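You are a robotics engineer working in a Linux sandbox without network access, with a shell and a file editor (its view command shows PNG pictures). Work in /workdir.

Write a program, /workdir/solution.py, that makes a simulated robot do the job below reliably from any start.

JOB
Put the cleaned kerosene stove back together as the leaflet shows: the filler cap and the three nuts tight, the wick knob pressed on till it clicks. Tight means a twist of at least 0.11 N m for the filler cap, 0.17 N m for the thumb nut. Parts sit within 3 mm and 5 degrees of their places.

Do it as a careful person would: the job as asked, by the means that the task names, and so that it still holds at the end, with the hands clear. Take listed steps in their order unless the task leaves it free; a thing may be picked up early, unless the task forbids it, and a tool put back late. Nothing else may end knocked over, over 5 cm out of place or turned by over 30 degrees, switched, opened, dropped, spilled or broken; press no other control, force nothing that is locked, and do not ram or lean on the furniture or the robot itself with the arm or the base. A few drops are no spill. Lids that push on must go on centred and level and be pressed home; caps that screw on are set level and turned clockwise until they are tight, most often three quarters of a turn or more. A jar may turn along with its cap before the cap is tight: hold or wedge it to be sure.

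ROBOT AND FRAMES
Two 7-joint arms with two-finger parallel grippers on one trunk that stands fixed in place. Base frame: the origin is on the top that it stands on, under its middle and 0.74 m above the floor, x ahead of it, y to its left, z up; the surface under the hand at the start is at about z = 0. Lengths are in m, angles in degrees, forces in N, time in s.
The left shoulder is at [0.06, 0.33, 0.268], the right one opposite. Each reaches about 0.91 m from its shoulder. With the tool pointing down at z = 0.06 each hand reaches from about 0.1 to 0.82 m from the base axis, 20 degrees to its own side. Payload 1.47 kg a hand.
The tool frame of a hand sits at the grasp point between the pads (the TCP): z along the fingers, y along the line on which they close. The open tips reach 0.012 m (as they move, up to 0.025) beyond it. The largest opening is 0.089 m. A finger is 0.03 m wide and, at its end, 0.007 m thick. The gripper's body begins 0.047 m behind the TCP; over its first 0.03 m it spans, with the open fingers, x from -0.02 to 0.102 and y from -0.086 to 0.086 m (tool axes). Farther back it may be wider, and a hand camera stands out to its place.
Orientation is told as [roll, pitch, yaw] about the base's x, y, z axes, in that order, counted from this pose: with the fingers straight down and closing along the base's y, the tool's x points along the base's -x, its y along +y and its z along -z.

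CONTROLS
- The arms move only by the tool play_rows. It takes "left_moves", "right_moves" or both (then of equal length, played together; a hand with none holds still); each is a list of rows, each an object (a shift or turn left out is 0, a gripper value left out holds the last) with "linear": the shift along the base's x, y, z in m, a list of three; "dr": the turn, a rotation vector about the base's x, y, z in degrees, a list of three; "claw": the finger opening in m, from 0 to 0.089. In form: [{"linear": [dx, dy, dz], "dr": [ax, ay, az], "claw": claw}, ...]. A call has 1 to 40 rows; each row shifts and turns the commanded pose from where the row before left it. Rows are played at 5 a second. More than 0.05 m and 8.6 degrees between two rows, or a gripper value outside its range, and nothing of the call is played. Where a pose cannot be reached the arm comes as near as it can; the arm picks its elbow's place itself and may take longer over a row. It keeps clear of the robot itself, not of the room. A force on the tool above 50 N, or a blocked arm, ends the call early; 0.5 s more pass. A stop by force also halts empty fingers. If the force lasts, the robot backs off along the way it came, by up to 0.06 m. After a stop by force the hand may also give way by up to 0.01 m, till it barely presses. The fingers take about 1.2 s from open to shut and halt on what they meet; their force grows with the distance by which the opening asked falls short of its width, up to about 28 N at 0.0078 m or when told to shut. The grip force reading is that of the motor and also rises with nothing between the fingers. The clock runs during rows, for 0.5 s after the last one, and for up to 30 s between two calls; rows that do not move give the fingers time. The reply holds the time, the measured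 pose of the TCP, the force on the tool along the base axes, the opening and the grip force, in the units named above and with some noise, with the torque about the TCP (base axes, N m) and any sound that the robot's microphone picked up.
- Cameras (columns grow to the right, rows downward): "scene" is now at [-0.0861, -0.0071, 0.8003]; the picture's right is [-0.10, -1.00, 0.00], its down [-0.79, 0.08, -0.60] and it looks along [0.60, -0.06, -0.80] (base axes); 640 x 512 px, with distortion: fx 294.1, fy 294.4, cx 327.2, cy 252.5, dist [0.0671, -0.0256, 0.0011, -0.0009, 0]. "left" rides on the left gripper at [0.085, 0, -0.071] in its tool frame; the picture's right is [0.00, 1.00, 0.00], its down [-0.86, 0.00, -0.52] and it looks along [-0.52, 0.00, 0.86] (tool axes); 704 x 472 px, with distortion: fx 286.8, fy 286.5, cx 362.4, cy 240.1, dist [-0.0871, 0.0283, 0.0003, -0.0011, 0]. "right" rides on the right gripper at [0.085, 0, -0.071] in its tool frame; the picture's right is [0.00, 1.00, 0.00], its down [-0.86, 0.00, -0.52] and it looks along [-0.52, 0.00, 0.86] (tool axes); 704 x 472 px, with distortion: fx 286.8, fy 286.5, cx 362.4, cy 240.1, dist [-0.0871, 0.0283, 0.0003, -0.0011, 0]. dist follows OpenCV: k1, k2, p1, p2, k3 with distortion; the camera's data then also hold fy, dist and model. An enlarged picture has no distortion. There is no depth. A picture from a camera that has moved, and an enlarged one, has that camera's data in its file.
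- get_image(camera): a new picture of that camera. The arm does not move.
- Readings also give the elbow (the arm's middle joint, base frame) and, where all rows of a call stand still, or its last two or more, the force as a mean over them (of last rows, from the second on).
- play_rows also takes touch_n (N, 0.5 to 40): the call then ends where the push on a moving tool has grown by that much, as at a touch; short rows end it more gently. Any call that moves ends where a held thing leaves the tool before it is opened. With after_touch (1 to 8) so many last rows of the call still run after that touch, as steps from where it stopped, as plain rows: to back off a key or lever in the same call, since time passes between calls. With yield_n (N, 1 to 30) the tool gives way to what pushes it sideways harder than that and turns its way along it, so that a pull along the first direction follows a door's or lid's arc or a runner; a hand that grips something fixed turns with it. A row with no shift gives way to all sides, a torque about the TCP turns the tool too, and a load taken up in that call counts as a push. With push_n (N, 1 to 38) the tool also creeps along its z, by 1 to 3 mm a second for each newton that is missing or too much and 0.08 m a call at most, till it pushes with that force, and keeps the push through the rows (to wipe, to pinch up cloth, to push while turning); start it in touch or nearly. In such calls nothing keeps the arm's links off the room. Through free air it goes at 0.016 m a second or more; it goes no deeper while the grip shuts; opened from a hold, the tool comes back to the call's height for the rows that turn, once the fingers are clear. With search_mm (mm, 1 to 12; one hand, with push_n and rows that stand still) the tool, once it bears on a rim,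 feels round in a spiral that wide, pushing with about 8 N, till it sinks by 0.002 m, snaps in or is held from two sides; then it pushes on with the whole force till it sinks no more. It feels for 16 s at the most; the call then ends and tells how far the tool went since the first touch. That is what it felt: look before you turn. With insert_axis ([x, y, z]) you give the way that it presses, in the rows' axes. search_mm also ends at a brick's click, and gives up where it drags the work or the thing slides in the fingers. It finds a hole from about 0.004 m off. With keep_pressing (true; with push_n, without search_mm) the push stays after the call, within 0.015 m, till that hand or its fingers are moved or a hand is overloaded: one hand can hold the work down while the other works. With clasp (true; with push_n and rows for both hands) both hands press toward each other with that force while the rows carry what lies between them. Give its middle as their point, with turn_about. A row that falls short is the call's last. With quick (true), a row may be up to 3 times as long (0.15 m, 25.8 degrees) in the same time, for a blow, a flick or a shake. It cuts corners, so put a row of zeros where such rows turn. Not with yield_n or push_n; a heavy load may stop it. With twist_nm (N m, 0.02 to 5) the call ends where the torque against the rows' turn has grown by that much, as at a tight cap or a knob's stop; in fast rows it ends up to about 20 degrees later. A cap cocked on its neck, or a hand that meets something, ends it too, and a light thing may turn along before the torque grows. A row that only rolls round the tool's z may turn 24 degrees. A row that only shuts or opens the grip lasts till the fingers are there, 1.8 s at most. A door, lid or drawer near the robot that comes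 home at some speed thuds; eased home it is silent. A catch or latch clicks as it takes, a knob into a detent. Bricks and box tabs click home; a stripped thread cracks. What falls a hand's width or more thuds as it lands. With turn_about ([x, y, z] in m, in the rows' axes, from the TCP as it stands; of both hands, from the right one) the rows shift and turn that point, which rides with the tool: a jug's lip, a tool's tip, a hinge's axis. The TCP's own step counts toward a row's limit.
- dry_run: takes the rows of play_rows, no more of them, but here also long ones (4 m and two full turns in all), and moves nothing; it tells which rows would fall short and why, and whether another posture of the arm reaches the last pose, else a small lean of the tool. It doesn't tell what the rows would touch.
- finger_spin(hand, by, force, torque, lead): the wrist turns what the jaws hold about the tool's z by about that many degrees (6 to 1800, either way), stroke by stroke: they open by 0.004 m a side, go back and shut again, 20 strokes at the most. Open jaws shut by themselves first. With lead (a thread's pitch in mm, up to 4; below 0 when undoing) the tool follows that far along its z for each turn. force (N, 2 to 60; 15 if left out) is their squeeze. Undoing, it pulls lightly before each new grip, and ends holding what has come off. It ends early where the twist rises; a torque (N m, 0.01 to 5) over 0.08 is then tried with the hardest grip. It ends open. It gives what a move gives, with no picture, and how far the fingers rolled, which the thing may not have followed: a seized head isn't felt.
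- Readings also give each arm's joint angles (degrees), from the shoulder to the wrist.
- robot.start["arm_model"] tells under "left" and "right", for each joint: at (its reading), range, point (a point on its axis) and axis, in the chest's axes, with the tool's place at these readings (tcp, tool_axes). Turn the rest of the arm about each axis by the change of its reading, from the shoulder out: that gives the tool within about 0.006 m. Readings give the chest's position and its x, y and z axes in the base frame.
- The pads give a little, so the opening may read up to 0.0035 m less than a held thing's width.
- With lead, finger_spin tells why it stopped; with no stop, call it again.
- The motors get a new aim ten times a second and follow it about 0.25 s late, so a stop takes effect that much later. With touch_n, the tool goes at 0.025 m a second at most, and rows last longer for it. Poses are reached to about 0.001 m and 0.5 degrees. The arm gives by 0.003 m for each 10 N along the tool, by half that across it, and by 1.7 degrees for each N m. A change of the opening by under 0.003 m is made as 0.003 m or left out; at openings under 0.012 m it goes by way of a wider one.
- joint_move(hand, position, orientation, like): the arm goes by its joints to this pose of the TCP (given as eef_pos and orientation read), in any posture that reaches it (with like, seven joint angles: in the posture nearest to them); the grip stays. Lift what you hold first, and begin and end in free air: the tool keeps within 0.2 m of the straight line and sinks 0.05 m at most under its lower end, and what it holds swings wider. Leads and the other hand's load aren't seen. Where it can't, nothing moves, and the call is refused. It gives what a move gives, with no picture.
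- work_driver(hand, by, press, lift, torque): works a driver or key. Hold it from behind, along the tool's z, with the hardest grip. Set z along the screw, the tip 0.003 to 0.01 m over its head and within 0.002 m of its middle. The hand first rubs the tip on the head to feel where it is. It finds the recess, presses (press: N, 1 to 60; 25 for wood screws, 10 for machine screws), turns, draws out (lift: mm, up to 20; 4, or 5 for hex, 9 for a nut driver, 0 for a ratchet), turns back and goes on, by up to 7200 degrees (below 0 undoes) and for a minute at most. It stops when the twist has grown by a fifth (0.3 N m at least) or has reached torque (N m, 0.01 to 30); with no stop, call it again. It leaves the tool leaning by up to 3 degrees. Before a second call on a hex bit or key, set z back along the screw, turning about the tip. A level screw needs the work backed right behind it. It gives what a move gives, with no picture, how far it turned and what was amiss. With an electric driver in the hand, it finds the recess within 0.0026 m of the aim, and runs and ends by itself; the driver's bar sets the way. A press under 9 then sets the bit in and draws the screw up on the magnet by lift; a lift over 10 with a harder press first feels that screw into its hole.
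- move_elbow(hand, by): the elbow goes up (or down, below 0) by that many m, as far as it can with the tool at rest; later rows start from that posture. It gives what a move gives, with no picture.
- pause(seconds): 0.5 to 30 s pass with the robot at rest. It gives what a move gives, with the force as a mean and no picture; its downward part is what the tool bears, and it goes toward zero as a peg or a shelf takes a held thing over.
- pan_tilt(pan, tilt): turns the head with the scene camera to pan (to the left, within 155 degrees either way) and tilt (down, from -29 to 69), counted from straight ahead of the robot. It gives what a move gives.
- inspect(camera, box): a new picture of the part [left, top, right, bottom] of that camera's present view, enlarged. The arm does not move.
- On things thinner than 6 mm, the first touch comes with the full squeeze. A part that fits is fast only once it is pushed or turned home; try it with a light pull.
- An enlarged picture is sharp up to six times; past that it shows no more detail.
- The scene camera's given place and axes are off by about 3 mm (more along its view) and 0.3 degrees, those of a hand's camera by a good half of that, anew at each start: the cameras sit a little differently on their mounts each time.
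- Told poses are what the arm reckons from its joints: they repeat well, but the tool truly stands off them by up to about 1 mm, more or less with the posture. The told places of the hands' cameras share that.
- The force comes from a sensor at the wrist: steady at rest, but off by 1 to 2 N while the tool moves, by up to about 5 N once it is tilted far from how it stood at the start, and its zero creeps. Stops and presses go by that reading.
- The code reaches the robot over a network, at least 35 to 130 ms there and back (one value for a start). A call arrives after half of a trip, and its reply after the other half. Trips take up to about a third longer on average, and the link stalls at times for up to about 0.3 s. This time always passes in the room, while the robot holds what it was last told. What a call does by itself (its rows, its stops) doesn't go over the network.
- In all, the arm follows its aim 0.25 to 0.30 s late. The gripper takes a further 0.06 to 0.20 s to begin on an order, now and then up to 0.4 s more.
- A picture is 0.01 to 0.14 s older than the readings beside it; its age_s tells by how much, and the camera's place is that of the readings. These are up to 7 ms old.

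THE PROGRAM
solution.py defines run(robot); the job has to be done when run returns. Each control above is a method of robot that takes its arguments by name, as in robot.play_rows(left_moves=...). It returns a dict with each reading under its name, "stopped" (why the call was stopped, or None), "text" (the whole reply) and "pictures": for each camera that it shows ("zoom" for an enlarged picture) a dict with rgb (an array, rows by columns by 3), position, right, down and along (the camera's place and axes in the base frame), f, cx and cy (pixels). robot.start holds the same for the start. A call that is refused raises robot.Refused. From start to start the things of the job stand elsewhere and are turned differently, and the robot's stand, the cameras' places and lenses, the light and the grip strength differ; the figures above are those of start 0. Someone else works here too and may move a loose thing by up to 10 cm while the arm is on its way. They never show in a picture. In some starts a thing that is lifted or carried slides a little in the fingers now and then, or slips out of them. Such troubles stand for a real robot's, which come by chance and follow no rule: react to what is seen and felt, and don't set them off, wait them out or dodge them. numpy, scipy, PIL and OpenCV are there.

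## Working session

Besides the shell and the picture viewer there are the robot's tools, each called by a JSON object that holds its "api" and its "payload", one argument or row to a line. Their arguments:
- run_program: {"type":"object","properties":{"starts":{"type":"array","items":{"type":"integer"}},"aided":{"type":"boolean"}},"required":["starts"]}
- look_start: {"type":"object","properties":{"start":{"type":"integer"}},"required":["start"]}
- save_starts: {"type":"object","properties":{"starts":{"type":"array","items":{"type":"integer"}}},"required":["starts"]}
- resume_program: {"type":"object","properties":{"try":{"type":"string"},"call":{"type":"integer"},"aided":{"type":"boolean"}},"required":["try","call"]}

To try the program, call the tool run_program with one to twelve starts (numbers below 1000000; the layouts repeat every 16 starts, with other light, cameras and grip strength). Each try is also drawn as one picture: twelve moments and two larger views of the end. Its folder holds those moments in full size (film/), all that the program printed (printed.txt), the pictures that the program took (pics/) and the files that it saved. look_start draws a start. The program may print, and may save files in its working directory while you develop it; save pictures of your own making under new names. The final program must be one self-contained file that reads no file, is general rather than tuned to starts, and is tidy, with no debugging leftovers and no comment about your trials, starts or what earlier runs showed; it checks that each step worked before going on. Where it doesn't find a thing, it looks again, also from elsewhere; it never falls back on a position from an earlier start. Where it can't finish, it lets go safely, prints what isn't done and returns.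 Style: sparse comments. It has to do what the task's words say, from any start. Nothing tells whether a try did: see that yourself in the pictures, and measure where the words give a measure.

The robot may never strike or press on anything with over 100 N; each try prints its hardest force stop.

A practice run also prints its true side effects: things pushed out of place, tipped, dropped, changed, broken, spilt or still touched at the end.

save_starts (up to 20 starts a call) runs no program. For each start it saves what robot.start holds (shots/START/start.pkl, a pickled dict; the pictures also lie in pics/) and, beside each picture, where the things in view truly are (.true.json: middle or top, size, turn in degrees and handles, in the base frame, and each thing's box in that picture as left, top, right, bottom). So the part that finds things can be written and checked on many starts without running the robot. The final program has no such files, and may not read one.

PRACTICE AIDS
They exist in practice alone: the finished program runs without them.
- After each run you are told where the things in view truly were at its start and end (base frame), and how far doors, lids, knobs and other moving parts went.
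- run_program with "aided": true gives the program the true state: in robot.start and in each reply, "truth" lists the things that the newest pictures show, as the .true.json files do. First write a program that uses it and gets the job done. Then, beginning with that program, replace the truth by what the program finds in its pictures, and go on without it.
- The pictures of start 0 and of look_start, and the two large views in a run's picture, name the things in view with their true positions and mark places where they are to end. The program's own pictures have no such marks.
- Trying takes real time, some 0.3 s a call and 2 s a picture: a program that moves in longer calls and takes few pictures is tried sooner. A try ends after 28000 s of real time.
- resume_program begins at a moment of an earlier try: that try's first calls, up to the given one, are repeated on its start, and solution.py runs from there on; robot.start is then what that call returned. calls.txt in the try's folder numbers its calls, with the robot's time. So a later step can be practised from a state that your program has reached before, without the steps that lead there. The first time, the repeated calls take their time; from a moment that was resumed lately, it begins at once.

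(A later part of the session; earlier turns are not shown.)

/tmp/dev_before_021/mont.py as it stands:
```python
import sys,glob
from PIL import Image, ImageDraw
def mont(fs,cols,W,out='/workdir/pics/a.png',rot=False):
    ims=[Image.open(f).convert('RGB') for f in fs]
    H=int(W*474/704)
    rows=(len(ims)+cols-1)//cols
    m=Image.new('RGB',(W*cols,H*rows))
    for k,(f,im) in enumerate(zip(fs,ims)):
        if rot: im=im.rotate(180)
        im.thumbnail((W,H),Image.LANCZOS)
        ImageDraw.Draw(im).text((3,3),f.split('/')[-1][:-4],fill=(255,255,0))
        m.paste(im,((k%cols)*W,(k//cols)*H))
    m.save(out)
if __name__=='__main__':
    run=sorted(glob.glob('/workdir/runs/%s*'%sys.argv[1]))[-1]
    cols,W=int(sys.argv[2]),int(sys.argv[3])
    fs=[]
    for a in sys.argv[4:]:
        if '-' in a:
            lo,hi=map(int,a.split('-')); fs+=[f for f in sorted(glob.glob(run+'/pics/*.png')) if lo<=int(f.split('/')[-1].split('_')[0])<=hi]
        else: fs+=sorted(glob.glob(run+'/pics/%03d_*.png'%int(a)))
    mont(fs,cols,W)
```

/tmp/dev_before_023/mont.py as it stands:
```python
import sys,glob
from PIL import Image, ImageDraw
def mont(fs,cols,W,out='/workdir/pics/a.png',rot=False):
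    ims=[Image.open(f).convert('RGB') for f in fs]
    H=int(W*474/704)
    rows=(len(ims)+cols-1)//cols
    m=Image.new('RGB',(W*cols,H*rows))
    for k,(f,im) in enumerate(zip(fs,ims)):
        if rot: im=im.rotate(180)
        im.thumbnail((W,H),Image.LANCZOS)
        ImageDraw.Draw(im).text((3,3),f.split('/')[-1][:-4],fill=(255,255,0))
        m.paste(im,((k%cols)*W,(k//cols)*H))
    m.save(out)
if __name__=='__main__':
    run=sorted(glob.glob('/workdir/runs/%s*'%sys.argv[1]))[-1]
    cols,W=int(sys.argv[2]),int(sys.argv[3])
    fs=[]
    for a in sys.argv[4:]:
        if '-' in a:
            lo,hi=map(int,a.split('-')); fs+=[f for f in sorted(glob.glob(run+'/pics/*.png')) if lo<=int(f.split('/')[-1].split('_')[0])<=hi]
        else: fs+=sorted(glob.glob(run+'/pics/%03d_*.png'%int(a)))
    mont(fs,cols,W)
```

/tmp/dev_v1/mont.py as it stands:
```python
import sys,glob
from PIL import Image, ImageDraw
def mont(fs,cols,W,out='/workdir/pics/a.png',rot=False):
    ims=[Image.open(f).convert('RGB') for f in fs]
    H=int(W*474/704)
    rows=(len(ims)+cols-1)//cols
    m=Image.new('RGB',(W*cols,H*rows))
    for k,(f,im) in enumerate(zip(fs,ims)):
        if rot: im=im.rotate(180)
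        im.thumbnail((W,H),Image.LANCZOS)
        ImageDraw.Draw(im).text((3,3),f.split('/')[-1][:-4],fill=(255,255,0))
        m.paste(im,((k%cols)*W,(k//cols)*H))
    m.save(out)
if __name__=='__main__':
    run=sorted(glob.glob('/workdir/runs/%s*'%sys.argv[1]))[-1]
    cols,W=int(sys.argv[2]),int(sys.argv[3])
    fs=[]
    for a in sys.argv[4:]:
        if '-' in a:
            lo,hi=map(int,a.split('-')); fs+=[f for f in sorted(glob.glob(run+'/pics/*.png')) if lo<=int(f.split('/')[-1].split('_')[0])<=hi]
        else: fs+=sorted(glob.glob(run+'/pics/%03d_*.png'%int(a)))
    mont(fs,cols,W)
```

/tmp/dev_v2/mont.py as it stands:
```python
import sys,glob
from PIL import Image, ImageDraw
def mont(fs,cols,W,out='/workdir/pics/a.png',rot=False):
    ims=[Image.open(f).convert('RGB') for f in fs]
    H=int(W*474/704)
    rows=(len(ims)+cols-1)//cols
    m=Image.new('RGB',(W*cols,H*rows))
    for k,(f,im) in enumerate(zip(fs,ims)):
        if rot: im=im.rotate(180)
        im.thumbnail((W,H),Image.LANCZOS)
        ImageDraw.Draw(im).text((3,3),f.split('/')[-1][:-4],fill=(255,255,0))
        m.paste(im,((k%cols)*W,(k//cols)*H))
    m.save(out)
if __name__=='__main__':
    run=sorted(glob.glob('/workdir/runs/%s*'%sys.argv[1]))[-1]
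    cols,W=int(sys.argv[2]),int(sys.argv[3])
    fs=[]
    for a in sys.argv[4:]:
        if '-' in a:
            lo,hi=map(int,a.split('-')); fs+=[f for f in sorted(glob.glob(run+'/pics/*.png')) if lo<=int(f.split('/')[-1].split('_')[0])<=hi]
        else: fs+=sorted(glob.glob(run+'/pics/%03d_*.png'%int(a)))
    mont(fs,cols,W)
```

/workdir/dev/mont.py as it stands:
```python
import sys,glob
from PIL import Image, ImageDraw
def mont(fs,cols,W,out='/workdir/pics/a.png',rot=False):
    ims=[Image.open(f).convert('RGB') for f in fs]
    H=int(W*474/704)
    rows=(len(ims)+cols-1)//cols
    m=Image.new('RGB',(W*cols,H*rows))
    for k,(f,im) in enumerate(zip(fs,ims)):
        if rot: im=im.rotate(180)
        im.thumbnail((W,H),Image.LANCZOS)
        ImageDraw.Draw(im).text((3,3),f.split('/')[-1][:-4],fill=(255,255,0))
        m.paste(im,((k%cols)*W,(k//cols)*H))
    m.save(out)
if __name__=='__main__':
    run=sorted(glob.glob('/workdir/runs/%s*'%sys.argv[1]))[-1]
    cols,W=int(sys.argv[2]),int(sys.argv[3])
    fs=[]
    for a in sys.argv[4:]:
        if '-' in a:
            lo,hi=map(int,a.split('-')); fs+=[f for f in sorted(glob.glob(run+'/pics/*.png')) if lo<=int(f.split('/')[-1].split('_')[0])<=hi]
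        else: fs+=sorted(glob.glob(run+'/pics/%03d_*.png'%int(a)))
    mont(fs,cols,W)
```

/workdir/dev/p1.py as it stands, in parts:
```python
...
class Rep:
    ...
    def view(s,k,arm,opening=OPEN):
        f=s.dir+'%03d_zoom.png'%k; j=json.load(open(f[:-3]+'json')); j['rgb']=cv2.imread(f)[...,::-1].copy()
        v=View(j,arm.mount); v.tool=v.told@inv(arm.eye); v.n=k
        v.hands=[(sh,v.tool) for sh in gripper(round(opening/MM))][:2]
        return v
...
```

{"api": "run_program", "payload": {
  "starts": [144,140,160]
}}

```text
start 144: the program ran to its end; ended at 2268 s after 1326 calls; force stops 0; side effects: none; picture: runs/036_start144/film.png
truly, at the start (base frame, m): kerosene stove tank middle [0.447, 0.013, 0.094], turned 91.0 degrees; wick ring middle [0.516, -0.176, 0.029], turned -52.0 degrees; wick guide middle [0.517, -0.307, 0.027], turned -169.0 degrees; inner flame tube middle [0.656, -0.465, 0.021], turned 67.0 degrees; outer flame tube middle [0.368, -0.262, 0.042], turned -98.0 degrees; stove chimney middle [0.416, -0.467, 0.06], turned 104.0 degrees; stove top plate middle [0.468, 0.286, 0.035], turned 94.0 degrees; spacer post middle [0.596, -0.376, 0.064], turned 90.0 degrees; spacer post middle [0.596, -0.306, 0.064], turned 90.0 degrees; spacer post middle [0.596, -0.236, 0.064], turned 90.0 degrees; filler cap middle [0.607, 0.15, 0.013], turned 114.0 degrees; wick knob middle [0.633, 0.396, 0.017], turned 152.0 degrees; thumb nut middle [0.651, 0.254, 0.011], turned -132.0 degrees; thumb nut middle [0.562, 0.436, 0.009], turned 122.0 degrees; thumb nut middle [0.62, 0.2, 0.015], turned 91.0 degrees; stove leaflet middle [0.187, -0.044, 0.133], turned 85.0 degrees
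truly, at the end (base frame, m): kerosene stove tank middle [0.447, 0.013, 0.094], turned 91.0 degrees; wick ring middle [0.448, 0.013, 0.083], turned 35.0 degrees; wick guide middle [0.447, 0.012, 0.079], turned 127.0 degrees; inner flame tube middle [0.447, 0.013, 0.135], turned 65.0 degrees; outer flame tube middle [0.448, 0.013, 0.132], turned -44.0 degrees; stove chimney middle [0.447, 0.012, 0.113], turned -75.0 degrees; stove top plate middle [0.447, 0.012, 0.189], turned 91.0 degrees; spacer post middle [0.359, 0.011, 0.116], turned 151.0 degrees; spacer post middle [0.492, -0.063, 0.116], turned 115.0 degrees; spacer post middle [0.491, 0.089, 0.116], turned -162.0 degrees; filler cap middle [0.531, 0.014, 0.07], turned -150.0 degrees; wick knob middle [0.404, 0.085, 0.073], turned -2.0 degrees; thumb nut middle [0.49, 0.09, 0.183], turned -127.0 degrees; thumb nut middle [0.493, -0.063, 0.183], turned 29.0 degrees; thumb nut middle [0.359, 0.011, 0.183], turned 95.0 degrees; first stove board middle [0.481, -0.321, 0.019], turned 90.0 degrees
wick knob: it would not go on
wick knob: it is not in its place
thumb nut: it does not come tight
The stove is assembled.

start 140: the program ran to its end; ended at 2127 s after 1222 calls; force stops 0; side effects: none; picture: runs/036_start140/film.png
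truly, at the start (base frame, m): kerosene stove tank middle [0.621, -0.073, 0.094], turned 105.0 degrees; wick ring middle [0.671, -0.472, 0.031], turned -28.0 degrees; wick guide middle [0.566, -0.486, 0.027], turned 57.0 degrees; inner flame tube middle [0.623, -0.352, 0.043], turned 104.0 degrees; outer flame tube middle [0.398, -0.379, 0.04], turned -87.0 degrees; stove chimney middle [0.422, -0.497, 0.058], turned -90.0 degrees; stove top plate middle [0.538, 0.25, 0.035], turned 91.0 degrees; spacer post middle [0.674, -0.416, 0.064], turned 94.0 degrees; spacer post middle [0.67, -0.346, 0.064], turned 94.0 degrees; spacer post middle [0.665, -0.276, 0.064], turned 94.0 degrees; filler cap middle [0.686, 0.109, 0.013], turned 161.0 degrees; wick knob middle [0.601, 0.408, 0.013], turned -15.0 degrees; thumb nut middle [0.691, 0.197, 0.015], turned 91.0 degrees; thumb nut middle [0.606, 0.107, 0.01], turned -36.0 degrees; thumb nut middle [0.689, 0.309, 0.015], turned 91.0 degrees
truly, at the end (base frame, m): kerosene stove tank middle [0.621, -0.073, 0.094], turned 105.0 degrees; inner flame tube middle [0.621, -0.074, 0.135], turned 90.0 degrees; outer flame tube middle [0.62, -0.073, 0.132], turned -22.0 degrees; stove chimney middle [0.621, -0.073, 0.113], turned -17.0 degrees; stove top plate middle [0.622, -0.074, 0.189], turned 105.0 degrees; spacer post middle [0.536, -0.096, 0.116], turned 134.0 degrees; spacer post middle [0.683, -0.135, 0.116], turned 173.0 degrees; spacer post middle [0.644, 0.012, 0.116], turned -178.0 degrees; filler cap middle [0.702, -0.052, 0.07], turned 152.0 degrees; wick knob middle [0.562, -0.014, 0.073], turned 157.0 degrees; thumb nut middle [0.644, 0.012, 0.183], turned 113.0 degrees; thumb nut middle [0.683, -0.136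, 0.183], turned 139.0 degrees; thumb nut middle [0.536, -0.096, 0.183], turned 93.0 degrees; first stove board middle [0.556, -0.368, 0.019], turned 94.0 degrees; second stove board middle [0.568, 0.251, 0.009], turned 91.0 degrees
wick knob: the hand fell short of its goal
thumb nut: the fingers met something beside it
thumb nut: no hand can take it where it lies
The stove is assembled.

start 160: the program ran to its end; ended at 1792 s after 1046 calls; force stops 0; side effects: none; picture: runs/036_start160/film.png
truly, at the start (base frame, m): kerosene stove tank middle [0.447, 0.013, 0.094], turned 91.0 degrees; wick ring middle [0.516, -0.176, 0.029], turned -52.0 degrees; wick guide middle [0.517, -0.307, 0.027], turned -169.0 degrees; inner flame tube middle [0.656, -0.465, 0.021], turned 67.0 degrees; outer flame tube middle [0.368, -0.262, 0.042], turned -98.0 degrees; stove chimney middle [0.416, -0.467, 0.06], turned 104.0 degrees; stove top plate middle [0.468, 0.286, 0.035], turned 94.0 degrees; spacer post middle [0.596, -0.376, 0.064], turned 90.0 degrees; spacer post middle [0.596, -0.306, 0.064], turned 90.0 degrees; spacer post middle [0.596, -0.236, 0.064], turned 90.0 degrees; filler cap middle [0.607, 0.15, 0.013], turned 114.0 degrees; wick knob middle [0.633, 0.396, 0.017], turned 152.0 degrees; thumb nut middle [0.651, 0.254, 0.011], turned -132.0 degrees; thumb nut middle [0.562, 0.436, 0.009], turned 122.0 degrees; thumb nut middle [0.62, 0.2, 0.015], turned 91.0 degrees; second stove board middle [0.498, 0.288, 0.009], turned 94.0 degrees
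truly, at the end (base frame, m): kerosene stove tank middle [0.447, 0.013, 0.094], turned 91.0 degrees; wick ring middle [0.447, 0.013, 0.083], turned 36.0 degrees; wick guide middle [0.447, 0.013, 0.079], turned 75.0 degrees; inner flame tube middle [0.447, 0.014, 0.135], turned 66.0 degrees; outer flame tube middle [0.447, 0.013, 0.132], turned -46.0 degrees; stove chimney middle [0.447, 0.013, 0.113], turned -95.0 degrees; stove top plate middle [0.446, 0.013, 0.189], turned 91.0 degrees; spacer post middle [0.492, -0.062, 0.116], turned 154.0 degrees; spacer post middle [0.359, 0.011, 0.116], turned 118.0 degrees; spacer post middle [0.491, 0.09, 0.116], turned 146.0 degrees; filler cap middle [0.531, 0.014, 0.07], turned -153.0 degrees; wick knob middle [0.404, 0.085, 0.073], turned 90.0 degrees; thumb nut middle [0.492, -0.062, 0.183], turned -144.0 degrees; thumb nut middle [0.49, 0.09, 0.183], turned 44.0 degrees; thumb nut middle [0.359, 0.012, 0.183], turned 90.0 degrees; first stove board middle [0.481, -0.32, 0.019], turned 90.0 degrees
The stove is assembled.
```

```bash
cd /workdir; cmp solution.py /tmp/solution_v4.py && echo v4; ls runs/036_start144/pics | grep png | sed 's/_zoom.png//g' | sort -n | tr '\n' ' '; cd dev; python3 mont.py 036_start144 8 200 78-260
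```

```text
v4
000_left.png 000_right.png 000_scene.png 009 010 017 019 021 025 028 031 034 036 040 043 044 046 048 049 051 052 053 055 057 058 060 062 063 065 066 068 069 076 079 082 086 095 096 097 102 103 104 107 108 109 112 113 114 118 119 120 133 134 135 138 139 140 145 146 147 150 151 152 156 157 158 161 162 163 200 201 204 206 209 210 212 214 216 217 220 223 224 227 229 232 236 245 246 247 250 251 252 256 257 258 287 288 291 293 296 300 308 309 310 314 315 316 320 321 322 335 340 385 404 405 410 415 419 425 435 436 437 440 441 442 447 448 449 462 463 466 475 476 477 481 482 483 496 497 500 504 506 509 525 527 530 534 544 545 546 549 550 551 554 555 556 560 561 562 565 566 567 580 581 586 596 597 598 602 603 604 618 619 624 627 630 635 647 648 649 653 654 655 671 672 677 688 689 690 707 708 713 724 725 726 742 743 748 761 762 763 792 793 799 808 809 810 822 823 828 838 839 840 855 859 906 949 993 1015 1016 1020 1022 1026 1029 1037 1038 1039 1053 1058 1105 1153 1188 1189 1192 1194 1196 1199 1210 1211 1212 1227 1231 1275 1323 1350 1354 1390 1391 
```

View /workdir/pics/a.png

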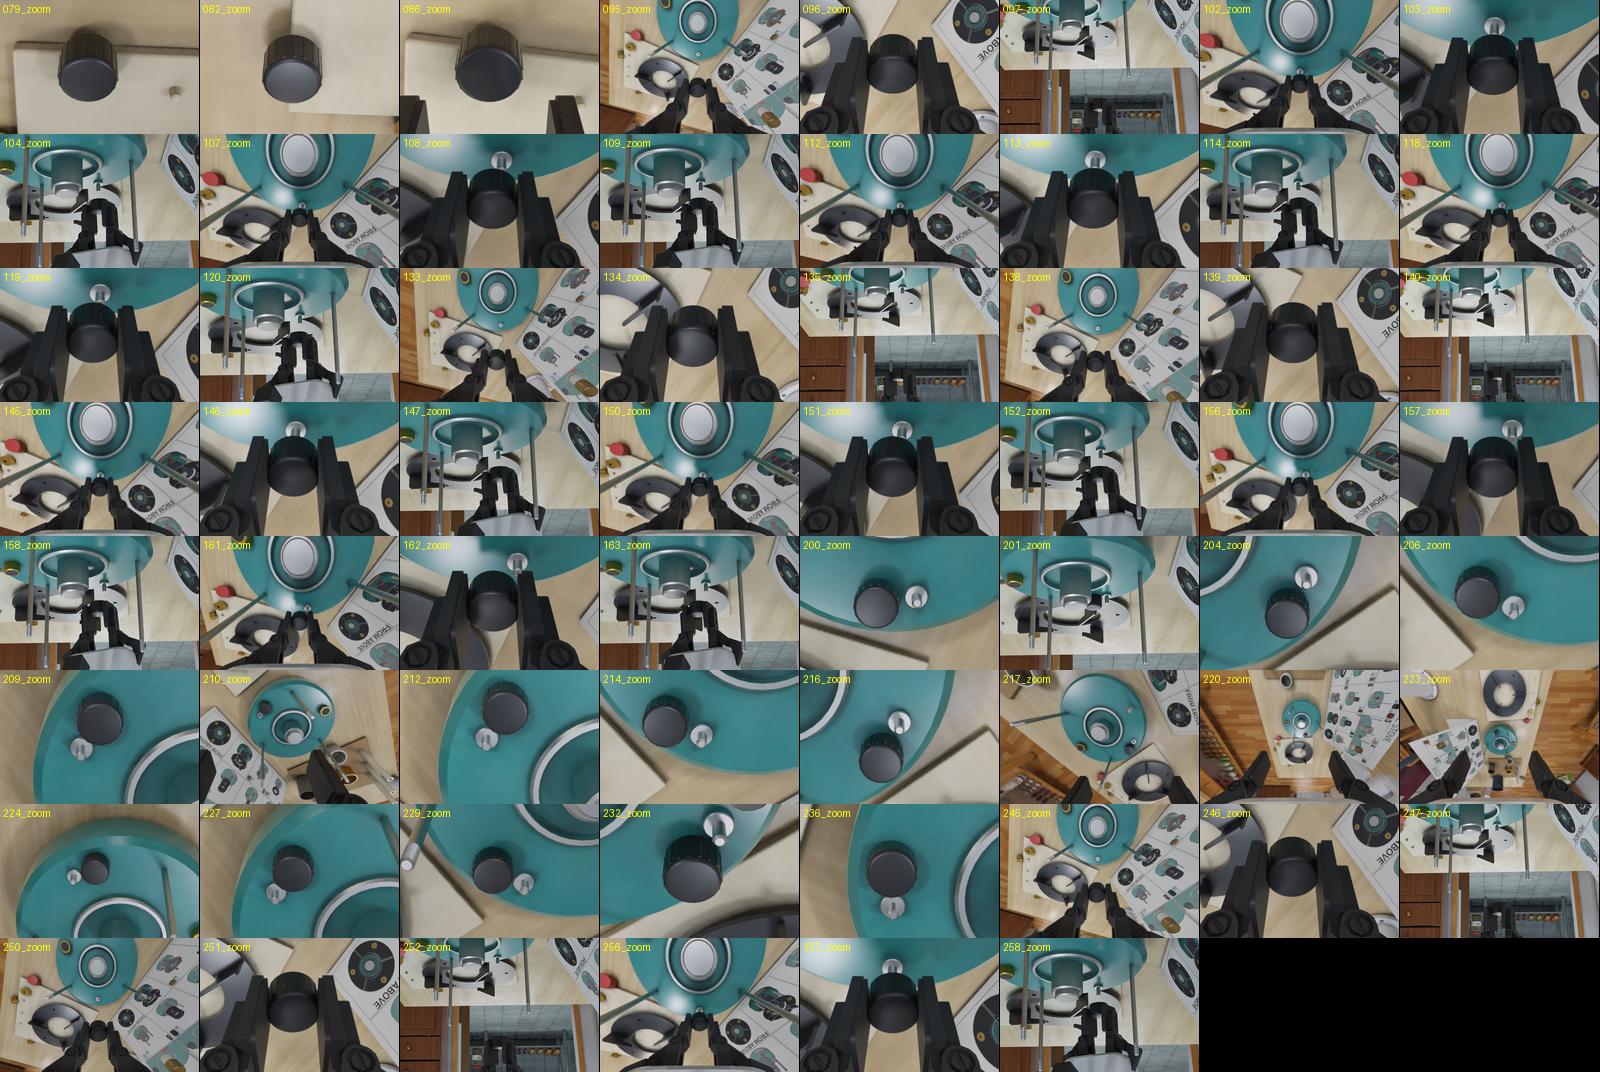

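```bash
cd /workdir; cmp solution.py /tmp/solution_v4.py && echo same; ls dev; grep -n "^def \|^class \|    def " solution.py | head -200
```

```text
same
a_geom.py
b_shapes.py
base.py
build.sh
c_vision.py
collect.py
d_arm.py
det.py
e_plan.py
ed.py
f_scene.py
g_find.py
h_job.py
lib.py
m1.py
m2.py
mont.py
o0
o1
offline.py
old
p1.py
p10.py
p11.py
p12.py
p13.py
p14.py
p15.py
p16.py
p17.py
p18.py
p19.py
p2.py
p20.py
p21.py
p22.py
p23.py
p24.py
p25.py
p3.py
p4.py
p5.py
p6.py
p7.py
p8.py
p9.py
pp.sh
replay.py
sm.sh
steps.py
t1.py
t10.py
t11.py
t12.py
t13.py
t14.py
t15.py
t16.py
t17.py
t18.py
t19.py
t2.py
t20.py
t3.py
t4.py
t5.py
t5_0.pkl
t5_1.pkl
t6.py
t7.py
t8.py
t9.py
tank.pkl
tri.py
truth.py
y_run.py
zaid.py
zcollect.py
zdev.py
zexp.py
zrun.py
zs1.py
zsteps.py
17:def unit(v):
21:def pose(rot=np.eye(3), at=(0, 0, 0)):
27:def shift(x=0.0, y=0.0, z=0.0):
31:def turn(axis, degrees):
35:def spun(degrees):
39:def raised(T, height):
43:def nudge(v):
47:def inv(T):
51:def carry(T, points):
55:def angle(a, b):
59:def swing(a, b):
67:def heading(degrees):
71:def bearing(v):
75:def tilt(T):
79:def gap(a, b):
83:class Shape:
86:    def __init__(self, turned=(), boxes=()):
107:    def joined(self, other, at):
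113:    def middle(self, T):
116:    def posed(self, middle, rot):
119:    def end_for_end(self, T):
122:    def edges(self, eye):
135:    def hides(self, eye, points, slack=0.3 * MM):
159:    def skin(self, spacing=2 * MM):
161:        def steps(length):
177:def tube(inner, outer, height, beads=()):
181:def peg(radius, foot, top, chamfer):
185:def polar(radius, degrees):
214:def finger_tip(opening):
220:def gripper(opening_mm):
224:    def pair(*blocks):
235:def fingertips(opening, slope):
246:def least(*values):
258:def lookup(image, uv):
263:class View:
266:    def __init__(self, picture, mount, hands=(), table=None):
272:    def show(self, rgb, f, centre):
277:    def camera(self):
280:    def project(self, points):
284:    def ray(self, uv):
288:    def at_height(self, uv, z):
292:    def scale(self, point):
295:    def inside(self, uv, margin=3):
298:    def covered(self, points, others=()):
305:    def around(self, point, half, scale):
317:    def filled(self, pixels):
323:    def tint(self, name):
328:    def silhouette(self, things):
335:    def edge_maps(self):
344:class Outline:
347:    def __init__(self, view, shape, T, others=()):
366:    def match(self, reach):
381:    def sweep(self, maps, reach):
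389:def freedom(side, along, lean, spin):
397:def thinned(views, shape, T, pixels, half=1.6):
402:def polish(views, shape, T, sigma=LOOSE, others=(), coarsest=28, sway=FIXED):
425:def evidence(views, shape, T, others):
436:def support(views, shape, T, others=()):
442:def firmness(view, shape, T, others=()):
450:def sphere(step, limit=180):
457:def crossing(rays, near, weight=0.02):
463:def rank(views, shape, guesses, doubt, others=(), mask=lambda view: 1):
484:def search(views, shape, guesses, doubt, sigma=LOOSE, others=(), keep=6):
486:    def polished(views):
489:    def slid(poses):
492:    def best(fits):
504:def colour_share(views, shape, T, tint, others=()):
518:class Retry(Exception):
522:class GiveUp(Exception):
526:def upright(yaw, at=(0, 0, 0)):
530:def lean_and_yaw(T):
535:def difference(a, b):
539:def between(a, b, share):
544:class Arm:
548:    def __init__(self, robot, name):
559:    def read(self, reply):
569:    def look(self, point=None, half=None):
586:    def hand(self):
589:    def stretch(self, T):
595:    def outward(self, point):
598:    def winding(self, T):
602:    def posture(self, T):
616:    def clearance(self, joints):
622:    def forearm(self, T, joints):
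627:    def effort(self, T, rise, terrain):
640:    def within_reach(self, T, limit=0.62):
645:    def ascent(self, T, height):
653:    def lift_elbow(self):
660:    def path(self, goal, step=0.045, swivel=8.0, start=None):
678:    def play(self, poses, claw=None, **options):
695:    def follow(self, poses, stopped):
697:        def error(T):
707:    def settle(self):
713:    def go(self, *goals, claw=None):
730:    def untangle(self):
739:    def steer(self, goal, point=np.zeros(3)):
748:    def step(self, move):
751:    def feel(self, height, force=5.0, step=0.005):
755:    def push(self, force, **options):
760:    def jaws(self, opening):
764:    def clasp(self, part):
770:    def unload(self, rest):
778:    def twist(self, point):
783:    def withdraw(self, gently=0.025):
793:def downward(poses):
798:class Part:
802:    def __init__(self, name, shape, tint, hold, depth, width, places, entry, seat, twist=0.0):
812:    def grasps(self):
831:    def ways_round(self, T):
835:    def lowest(self, T):
838:    def stature(self, rot):
841:    def resting(self, point, rot):
844:    def tidied(self, T):
852:    def lose(self, point):
856:def make_parts():
870:class Terrain:
874:    def __init__(self, things):
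884:    def cells(self, points):
888:    def height(self, point):
891:    def grazes(self, points):
895:    def headroom(self, poses, points, margins):
902:    def crowding(self, poses, opening):
909:    def costs(self, arm, part, T, grasp, opening, rise):
919:def strokes(cost):
929:def in_hand(part, views, held, others):
940:class Scene:
943:    def __init__(self, robot):
949:    def due(self):
952:    def where(self, part):
955:    def on_stove(self, T):
958:    def things(self, but=None):
963:    def near(self, point, but=None):
967:    def terrain(self, *more, but=None):
970:    def seats(self, part):
975:    def travel(self, arm, goal, claw=None):
991:    def stand_by(self, arm):
998:    def circle(self, arm, point, half, height, back):
1011:    def find_tank(self, views, guess, distance, spin):
1023:    def calibrate(self, arm):
1032:    def fit(self, part, views, middle):
1040:    def study(self, part):
1053:    def confirm(self, part, arm):
1065:    def track(self, arm):
1077:    def register(self, view, others, spin):
1088:    def sight(self, arm, target):
1108:    def sits(self, part, place, views, needed, above=0.0):
1116:    def close_ups(self, part, place, arm):
1124:    def examine(self, part, arm):
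1139:def from_above(view, image):
1145:def table_colour(view):
1154:def bare_table(view):
1161:def leaflet_foot(views):
1173:class Finder(Scene):
1176:    def __init__(self, robot):
1180:    def overview(self, arm):
1185:    def survey(self):
1209:    def scan(self, arm, centre, height=HIGH):
1221:    def taken(self, part, T):
1227:    def possible(self, part, point):
1234:    def seeds(self, part, scans, rots):
1236:        def mask(view):
1257:    def identify(self, parts, scans, fits):
1277:    def assign(self, parts, fits):
1290:    def find(self, part):
1307:    def free_spots(self, part):
1326:class Job(Finder):
1329:    def plan(self, part, start, goals):
1346:    def lift(self, part, T):
1350:    def placing(self, terrain, arm, part, goals, grasp):
1361:    def destinations(self, part, drop=3.5 * MM):
1364:        def onward(T):
1376:    def choose(self, part):
1378:        def room(other):
1393:    def pick(self, part, arm, at, grasp):
1407:    def reach(self, arm, part, T, grasp, rise):
1421:    def seize(self, arm, part):
1432:    def deliver(self, part, arm):
1444:    def set_down(self, part, arm, goal):
1452:    def mount(self, part, arm, place):
1474:    def hover(self, part, arm, place, height):
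1484:    def enter(self, part, arm, tool):
1495:    def lower(self, part, arm, tool, rest):
1508:    def stance(self, part, seat, grasps):
1522:    def busy(self):
1525:    def press(self, part):
1550:    def stroke(self, arm, T, grasp, span):
1555:    def nip(self, part, arm, T, grasp, span, rest):
1565:    def tighten(self, part):
1597:    def recall(self, part):
1607:    def bring(self, part):
1623:    def install(self, part):
1640:    def recover(self):
1647:    def attempt(self, name, step, *arguments):
1658:    def let_go(self):
1677:def run(robot):
```

```bash
cd /workdir; sed -n 795,868p solution.py; sed -n 925,1138p solution.py
```

```text
    return -poses[:, 2, 2] > np.cos(np.radians(52))


class Part:
    """A loose part. Jaws close across hold (mm, in the part's frame) and reach depth beyond it; entry is the
    height at which it meets what guides it, seat the one at which it ends."""

    def __init__(self, name, shape, tint, hold, depth, width, places, entry, seat, twist=0.0):
        self.name, self.shape, self.tint, self.places, self.twist = name, shape, tint, places, twist
        self.hold, self.depth, self.width = np.array(hold) * MM, depth * MM, width * MM
        self.entry, self.seat = entry * MM, seat * MM
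        self.spins = np.array([spun(a) for a in range(0, 360, 120 if shape is PLATE else 10)])
        self.opening, self.release = self.width + 10 * MM, self.width + (4 if shape is CHIMNEY else 9) * MM
        self.at = self.place = self.last = None
        self.doubtful = self.cramped = self.done = self.clicked = False
        self.ghosts, self.tries = [], 0

    def grasps(self):
        """Costs and tool poses in the part's frame, the cheapest first. Leaning fingers may go less deep, and
        aside, so that their corners stay off the table whether the part stands or lies, or off a neighbour."""
        grasps, corner, margin, weight = [], 13 * MM, 1.8 * MM, 3 if self.cramped else 1
        for lean in range(-170, 181, 10):
            cos, _, sin = turn(Y, -lean) @ X
            end = self.hold[2] if cos > 0 else self.shape.height - self.hold[2]
            depths = {self.depth - less * MM for less in (0, 2, 4, 5)}
            if abs(sin) > 0.6:
                depths.add(min(self.depth, (self.shape.radius - margin - corner * abs(cos)) / abs(sin)))
            for depth in depths:
                needed = corner - (end - margin - depth * abs(cos)) / max(abs(sin), 0.01)
                asides = {0, np.clip(needed, 0, 8 * MM), *(by * MM for by in (-6, -3, 4, 8) if self.cramped)}
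                for aside, flip in itertools.product(asides, (0, 180)[:1 + self.hold[:2].any()]):
                    tool = pose(turn(Z, flip) @ turn(Y, lean) @ DOWN, self.hold)
                    cost = abs(lean) / 15 + (weight * (self.depth - depth) + abs(aside) / weight) / (3 * MM)
                    grasps.append((cost, tool @ shift(np.copysign(1, sin * cos) * aside, 0, depth - finger_tip(self.width))))
        return sorted(grasps, key=lambda choice: choice[0])

    def ways_round(self, T):
        """The pose, and the one end for end if that is just as good."""
        return [T, self.shape.end_for_end(T)][:1 + (self.shape in REVERSIBLE and tilt(T) > 30)]

    def lowest(self, T):
        return carry(T, self.shape.points)[:, 2].min()

    def stature(self, rot):
        return np.ptp(self.shape.points @ rot[2])

    def resting(self, point, rot):
        return self.shape.posed(point + Z * self.stature(rot) / 2, rot)

    def tidied(self, T):
        """The pose upright if it nearly is; a round part's x axis in the plane of its lean."""
        axis, middle = T[:3, 2], self.shape.middle(T)
        if self.shape is PLATE:
            return pose(swing(axis, Z) @ T[:3, :3], T[:3, 3]) if tilt(T) < 1.2 else T
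        axis = -axis if self.shape in REVERSIBLE and axis[2] < 0 else axis
        return self.shape.posed(middle, turn(Z, bearing(axis)) @ turn(Y, angle(axis, Z) * (angle(axis, Z) > 3)))

    def lose(self, point):
        self.at, self.place, self.last = None, None, point


def make_parts():
    centre = [np.zeros(2)]
    return [Part("wick knob", KNOB, "dark", (0, 0, 10), 6, 26, [SPINDLE], 76, 64),
            Part("filler cap", CAP, "red", (0, 0, 9), 5, 30, [NECK], 73, 62, twist=0.11),
            Part("wick ring", RING, "pale", (0, 0, 33), 12, 52, centre, 100, 60),
            Part("wick guide", GUIDE, "brass", (0, 0, 27), 11, 60, centre, 105, 60),
            Part("inner flame tube", INNER, "pale", (0, 0, 64.5), 12, 46, centre, 108, 100),
            Part("outer flame tube", OUTER, "dark", (0, 0, 54), 14, 60, centre, 105, 98),
            Part("chimney", CHIMNEY, "dark", (0, 50.2, 94), 12, 5.5, centre, 67, 60),
            *(Part("spacer post", POST, "pale", (0, 0, 90), 16, 16, RODS, 187, 60) for _ in RODS),
            Part("top plate", PLATE, "dark", (0, 70.75, 29), 16, 68.5, centre, 187, 172),
            *(Part("thumb nut", NUT, "brass", (0, 0, 9), 3.5, 25, RODS, 187, 176, twist=0.17) for _ in RODS)]

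ABOVE = TANK.height + 0.022
SAFE, HIGH = 0.33, 0.40


def in_hand(part, views, held, others):
    """The pose of a held part, which may have slid or swung in the fingers."""
    shape, lever = part.shape, part.hold[2] * np.array([0.08, 0.02, 0, 0, 0, 0])
    sigma = np.r_[3 * MM, 1.5 * MM, 3 * MM, np.radians([1.0, 4.0, 2 * (shape is PLATE)]) + 1e-9] + lever
    slid = [raised(held, -by) for by in np.arange(0, part.depth + shape.height - part.hold[2], 5 * MM)]
    swung = [T @ pose(turn(Y, by), part.hold) @ pose(at=-part.hold) for T in slid[::2] for by in range(-48, 49, 6)]
    guesses = slid + [T for _, T in rank(views, shape, swung, 0.008, others)[:4]]
    fits = [polish(views, shape, T, sigma if T is held else 2 * sigma, others) for T in [held, *guesses[1:]]]
    return max(fits, key=lambda T: support(views, shape, T, others)[0] + 0.04 * (T is fits[0]))


class Scene:
    """Knows where everything is, and moves the hands about between it."""

    def __init__(self, robot):
        self.arms = left, right = Arm(robot, "left"), Arm(robot, "right")
        left.other, right.other = right, left
        self.parts, self.stove, self.bumps = make_parts(), TANK, []
        self.tank = self.leaflet = None

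    def due(self):
        return next((part for part in self.parts if not part.done), None)

    def where(self, part):
        return part.at if part.place is None else self.tank @ part.place

    def on_stove(self, T):
        return gap(T[:3, 3], self.tank[:3, 3]) < TANK.radius

    def things(self, but=None):
        """The stove as far as it is built, then the other parts whose places are known."""
        known = [(part.shape, self.where(part)) for part in self.parts if part is not but and not part.done]
        return [(shape, T) for shape, T in [(self.stove, self.tank), *known] if T is not None]

    def near(self, point, but=None):
        """What may hide something at the point."""
        return [(shape, T) for shape, T in self.things(but) if gap(T[:3, 3], point) < shape.radius + 0.2]

    def terrain(self, *more, but=None):
        return Terrain([*self.things(but), (LEAFLET, self.leaflet), *self.bumps, *more])

    def seats(self, part):
        """The vacant places of a part, in the tank's frame."""
        taken = [other.place[:3, 3] for other in self.parts if other.shape is part.shape and other.place is not None]
        return [shift(*xy * MM, part.seat) for xy in part.places if all(gap(xy * MM, at) > 0.01 for at in taken)]

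    def travel(self, arm, goal, claw=None):
        """Up, across and down to goal, no higher than it takes to stay well clear."""
        terrain, openings = self.terrain(), np.linspace(arm.opening, arm.opening if claw is None else claw, 3)
        points = [shape.skin(10 * MM) for opening in set(np.round(openings / MM)) for shape in gripper(opening)]
        points = np.vstack(points + ([carry(inv(arm.grasp), arm.part.shape.skin(6 * MM))] if arm.part else []))
        lowest = max(arm.aim[2, 3], goal[2, 3])
        for height in np.arange(lowest, max(lowest, 0.45) + MM, 0.015):
            up, down = arm.ascent(arm.aim, height), arm.ascent(goal, height)[::-1]
            if terrain.headroom([up[-1], *arm.path(down[0], 0.015, 6, up[-1])], points, [16]).min() > 0.02:
                break
        if up[1:]:
            arm.go(*up[1:])
        arm.go(down[0], claw=claw)
        if down[1:]:
            arm.go(*down[1:])

    def stand_by(self, arm):
        """Takes an idle hand aside, to where its camera sees the stove."""
        at = np.array([0.42, 0.48 * arm.side, SAFE])
        goal = pose(turn(Z, bearing(self.tank[:3, 3] - at)) @ turn(Y, -35) @ DOWN, at)
        if np.linalg.norm(arm.aim[:3, 3] - at) > 0.01:
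            self.travel(arm, goal, claw=OPEN)

    def circle(self, arm, point, half, height, back):
        """Enlarged pictures of a point from three sides, the hand that far above it and back from it."""
        views, terrain = [], self.terrain()
        points = np.vstack([shape.skin(10 * MM) for shape in gripper(round(OPEN / MM))])
        for winding in (90, 180, 270)[::1 if arm.winding(arm.aim) < 180 else -1]:
            T = upright(arm.outward(point) + winding, point + height * Z) @ shift(x=back)
            for T in (arm.within_reach(raised(T, rise)) for rise in np.arange(0, 0.3, 0.02)):
                if terrain.headroom([T], points, [16]).min() > 0.03 and arm.clearance(arm.posture(T)) > 0.025:
                    break
            self.travel(arm, T, claw=OPEN)
            views.append(arm.look(point, half))
        return views

    def find_tank(self, views, guess, distance, spin):
        """Looks for the tank within that distance and turn of a guess; returns whether it is there."""
        offsets = itertools.product(np.arange(-distance, distance + 0.01, 0.04), repeat=2)
        found = rank(views, self.stove, [shift(*xy) @ guess for xy in offsets], 0.025)[0][1]
        T = polish(views, self.stove, pose(guess[:3, :3], found[:3, 3] * [1, 1, 0]), freedom(10, 0, 0, 0))
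        T = max((T @ spun(a) for a in range(-spin, spin, 3)), key=lambda T: support(views, self.stove, T)[1])
        T = polish(views, self.stove, T, SLIDING)
        share = support(views, self.stove, T)[0]
        if share > (0.4 if self.tank is None else support(views, self.stove, self.tank)[0] + 0.05):
            self.tank = T
        return self.tank is T

    def calibrate(self, arm):
        """Measures the tank, and how the arm's camera sits."""
        views = self.circle(arm, self.tank[:3, 3] + 0.09 * Z, 0.13, 0.16, 0)
        if support(views, TANK, polish(views, TANK, self.tank, SLIDING))[0] < 0.3:
            self.find_tank(views[-1:], self.tank, 0.12, 60)
            views = self.circle(arm, self.tank[:3, 3] + 0.09 * Z, 0.13, 0.16, 0)
        T = polish(views, TANK, self.tank, SLIDING, coarsest=40, sway=freedom(4, 4, 0.4, 0.4))
        self.tank = max((T @ spun(a) for a in (0, 120, 240)), key=lambda T: support(views, TANK, T)[1])

    def fit(self, part, views, middle):
        """The pose of a part whose middle is about known, and its support."""
        shape, others = part.shape, self.near(middle, part)
        rots = [turn(Z, a) for a in range(0, 120, 6)] if shape is PLATE else sphere(15, 90 if shape in REVERSIBLE else 180)
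        T, share = search(views, shape, [shape.posed(middle, rot) for rot in rots], 0.008 + 0.2 * shape.size,
                          freedom(10, 10, 15, 10 * (shape is PLATE)), others, 8)
        return part.tidied(T), share

    def study(self, part):
        """Makes sure of a part's pose from three sides."""
        middle = part.shape.middle(part.at)
        arm = self.arms[int(middle[1] < 0)]
        self.stand_by(arm.other)
        views = self.circle(arm, middle, 1.3 * part.shape.size + 0.01, 0.08 + part.shape.size, 0.05)
        T, share = self.fit(part, views, middle)
        if share < 0.35 or max(firmness(view, part.shape, T, self.near(middle, part)) for view in views) < 0.1:
            part.ghosts.append(middle)
            part.lose(middle)
            raise Retry("it is no longer there")
        part.at, part.doubtful = T, False

    def confirm(self, part, arm):
        """Checks from close by that the part still lies where it was seen, and refines its pose."""
        middle = part.shape.middle(part.at)
        views, others = [arm.look(middle, 1.4 * part.shape.size + 0.005)], self.near(middle, part)
        spin = 5 * (part.shape is PLATE)
        sigma = freedom(3, 1, 0, spin) if tilt(part.at) < 0.01 else freedom(2, 2, 1, spin)
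        T = polish(views, part.shape, part.at, sigma, others)
        if support(views, part.shape, T, others)[0] < 0.3:
            part.lose(middle)
            raise Retry("it is no longer there")
        part.at = T

    def track(self, arm):
        """Measures the stove again, as it slides easily."""
        views, others = [arm.look(self.tank[:3, 3] + 0.1 * Z, 0.14)], self.near(self.tank[:3, 3])[1:]
        if arm.part:
            others.append((arm.part.shape, arm.pose @ inv(arm.grasp)))
        T = polish(views, self.stove, self.tank, freedom(5, 0, 0, 2), others, coarsest=40)
        lost = support(views, self.stove, T, others)[0] < 0.22
        if lost and self.find_tank([arm.look(), arm.other.look()], self.tank, 0.12, 60):
            raise Retry("the tank has moved")
        self.tank = T
        return views[0]

    def register(self, view, others, spin):
        """The idle hand's view laid on to the stove, and the stove's pose, whose turn may be off by up to spin."""
        fits = []
        for a in range(-spin, spin + 1, 3):
            moved = copy.copy(view)
            moved.mount = view.mount.copy()
            T = polish([moved], self.stove, self.tank @ spun(a), freedom(0, 0, 0, spin / 12), others,
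                       coarsest=100, sway=freedom(3, 0, 0, 0))
            fits.append((support([moved], self.stove, T, others)[1], moved, T))
        return max(fits, key=lambda fit: fit[0])[1:]

    def sight(self, arm, target):
        """Measures the stove, and the part in the hand over its target, from two sides. The plate hides the rods
        from its own hand's camera, so the other one has to tell how they stand."""
        part, shape, wide = arm.part, arm.part.shape, self.track(arm)
        held = arm.pose @ inv(arm.grasp)
        points = np.vstack([carry(held, shape.points), target])
        centre = (points.min(0) + points.max(0)) / 2
        half = np.linalg.norm(points - centre, axis=1).max()
        own, side = arm.look(shape.middle(held), 1.2 * shape.size + 0.015), arm.other.look(centre, half + 0.04)
        stove = self.near(target)
        others = [*stove[1:], (shape, held)]
        self.tank = polish([wide, own], self.stove, self.tank, freedom(2, 0, 0, 1), others, coarsest=100)
        side, self.tank = self.register(side, others, 24 * (shape is PLATE))
        if shape is PLATE:
            self.tank = polish([own, side], self.stove, self.tank, freedom(0, 0, 0, 1), others, coarsest=200)
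        T = in_hand(part, [own, side], held, stove)
        arm.grasp = inv(T) @ arm.pose
        if angle(T[:3, 2], held[:3, 2]) > 12:
            raise Retry("it has turned in the fingers")

    def sits(self, part, place, views, needed, above=0.0):
        """Whether the views show the part in that place on the stove, or up to so far above it."""
        seat = self.tank @ place
        others = self.near(seat[:3, 3], part)
        T = polish(views, part.shape, raised(seat, above / 2), freedom(3, 6, 5, 0), others)
        off, share = part.shape.middle(T) - part.shape.middle(seat), support(views, part.shape, T, others)[0]
        return share > needed and np.hypot(*off[:2]) < 3.5 * MM and -4 * MM < off[2] < above + 3.5 * MM and tilt(T) < 5

    def close_ups(self, part, place, arm):
        """Pictures of a place on the stove from all round."""
        middle, half = part.shape.middle(self.tank @ place), 1.2 * part.shape.size + 0.02
        self.stand_by(arm.other)
        views = self.circle(arm, middle, half, ABOVE + 0.04 - middle[2], 0.02)
        self.track(arm)
        return views

    def examine(self, part, arm):
        """Checks that the part sits in its place, from more sides if in doubt."""
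        middle = part.shape.middle(self.where(part))
        views = [a.look(middle, 1.2 * part.shape.size + 0.02) for a in (arm, arm.other)]
        return (self.sits(part, part.place, views, 0.4)
                or self.sits(part, part.place, self.close_ups(part, part.place, arm), 0.33))


CELL = 4 * MM
GRID = np.stack(np.meshgrid(np.arange(0.1, 0.8, CELL), np.arange(-0.7, 0.7, CELL), [0], indexing="ij"), -1)[:, :, 0]
LYING = [turn(Z, a) @ turn(Y, 90) for a in range(0, 180, 20)]
WORK = np.array([0.53, 0.0, 0.0])
LIKELY, SURE = 0.38, 0.56
```

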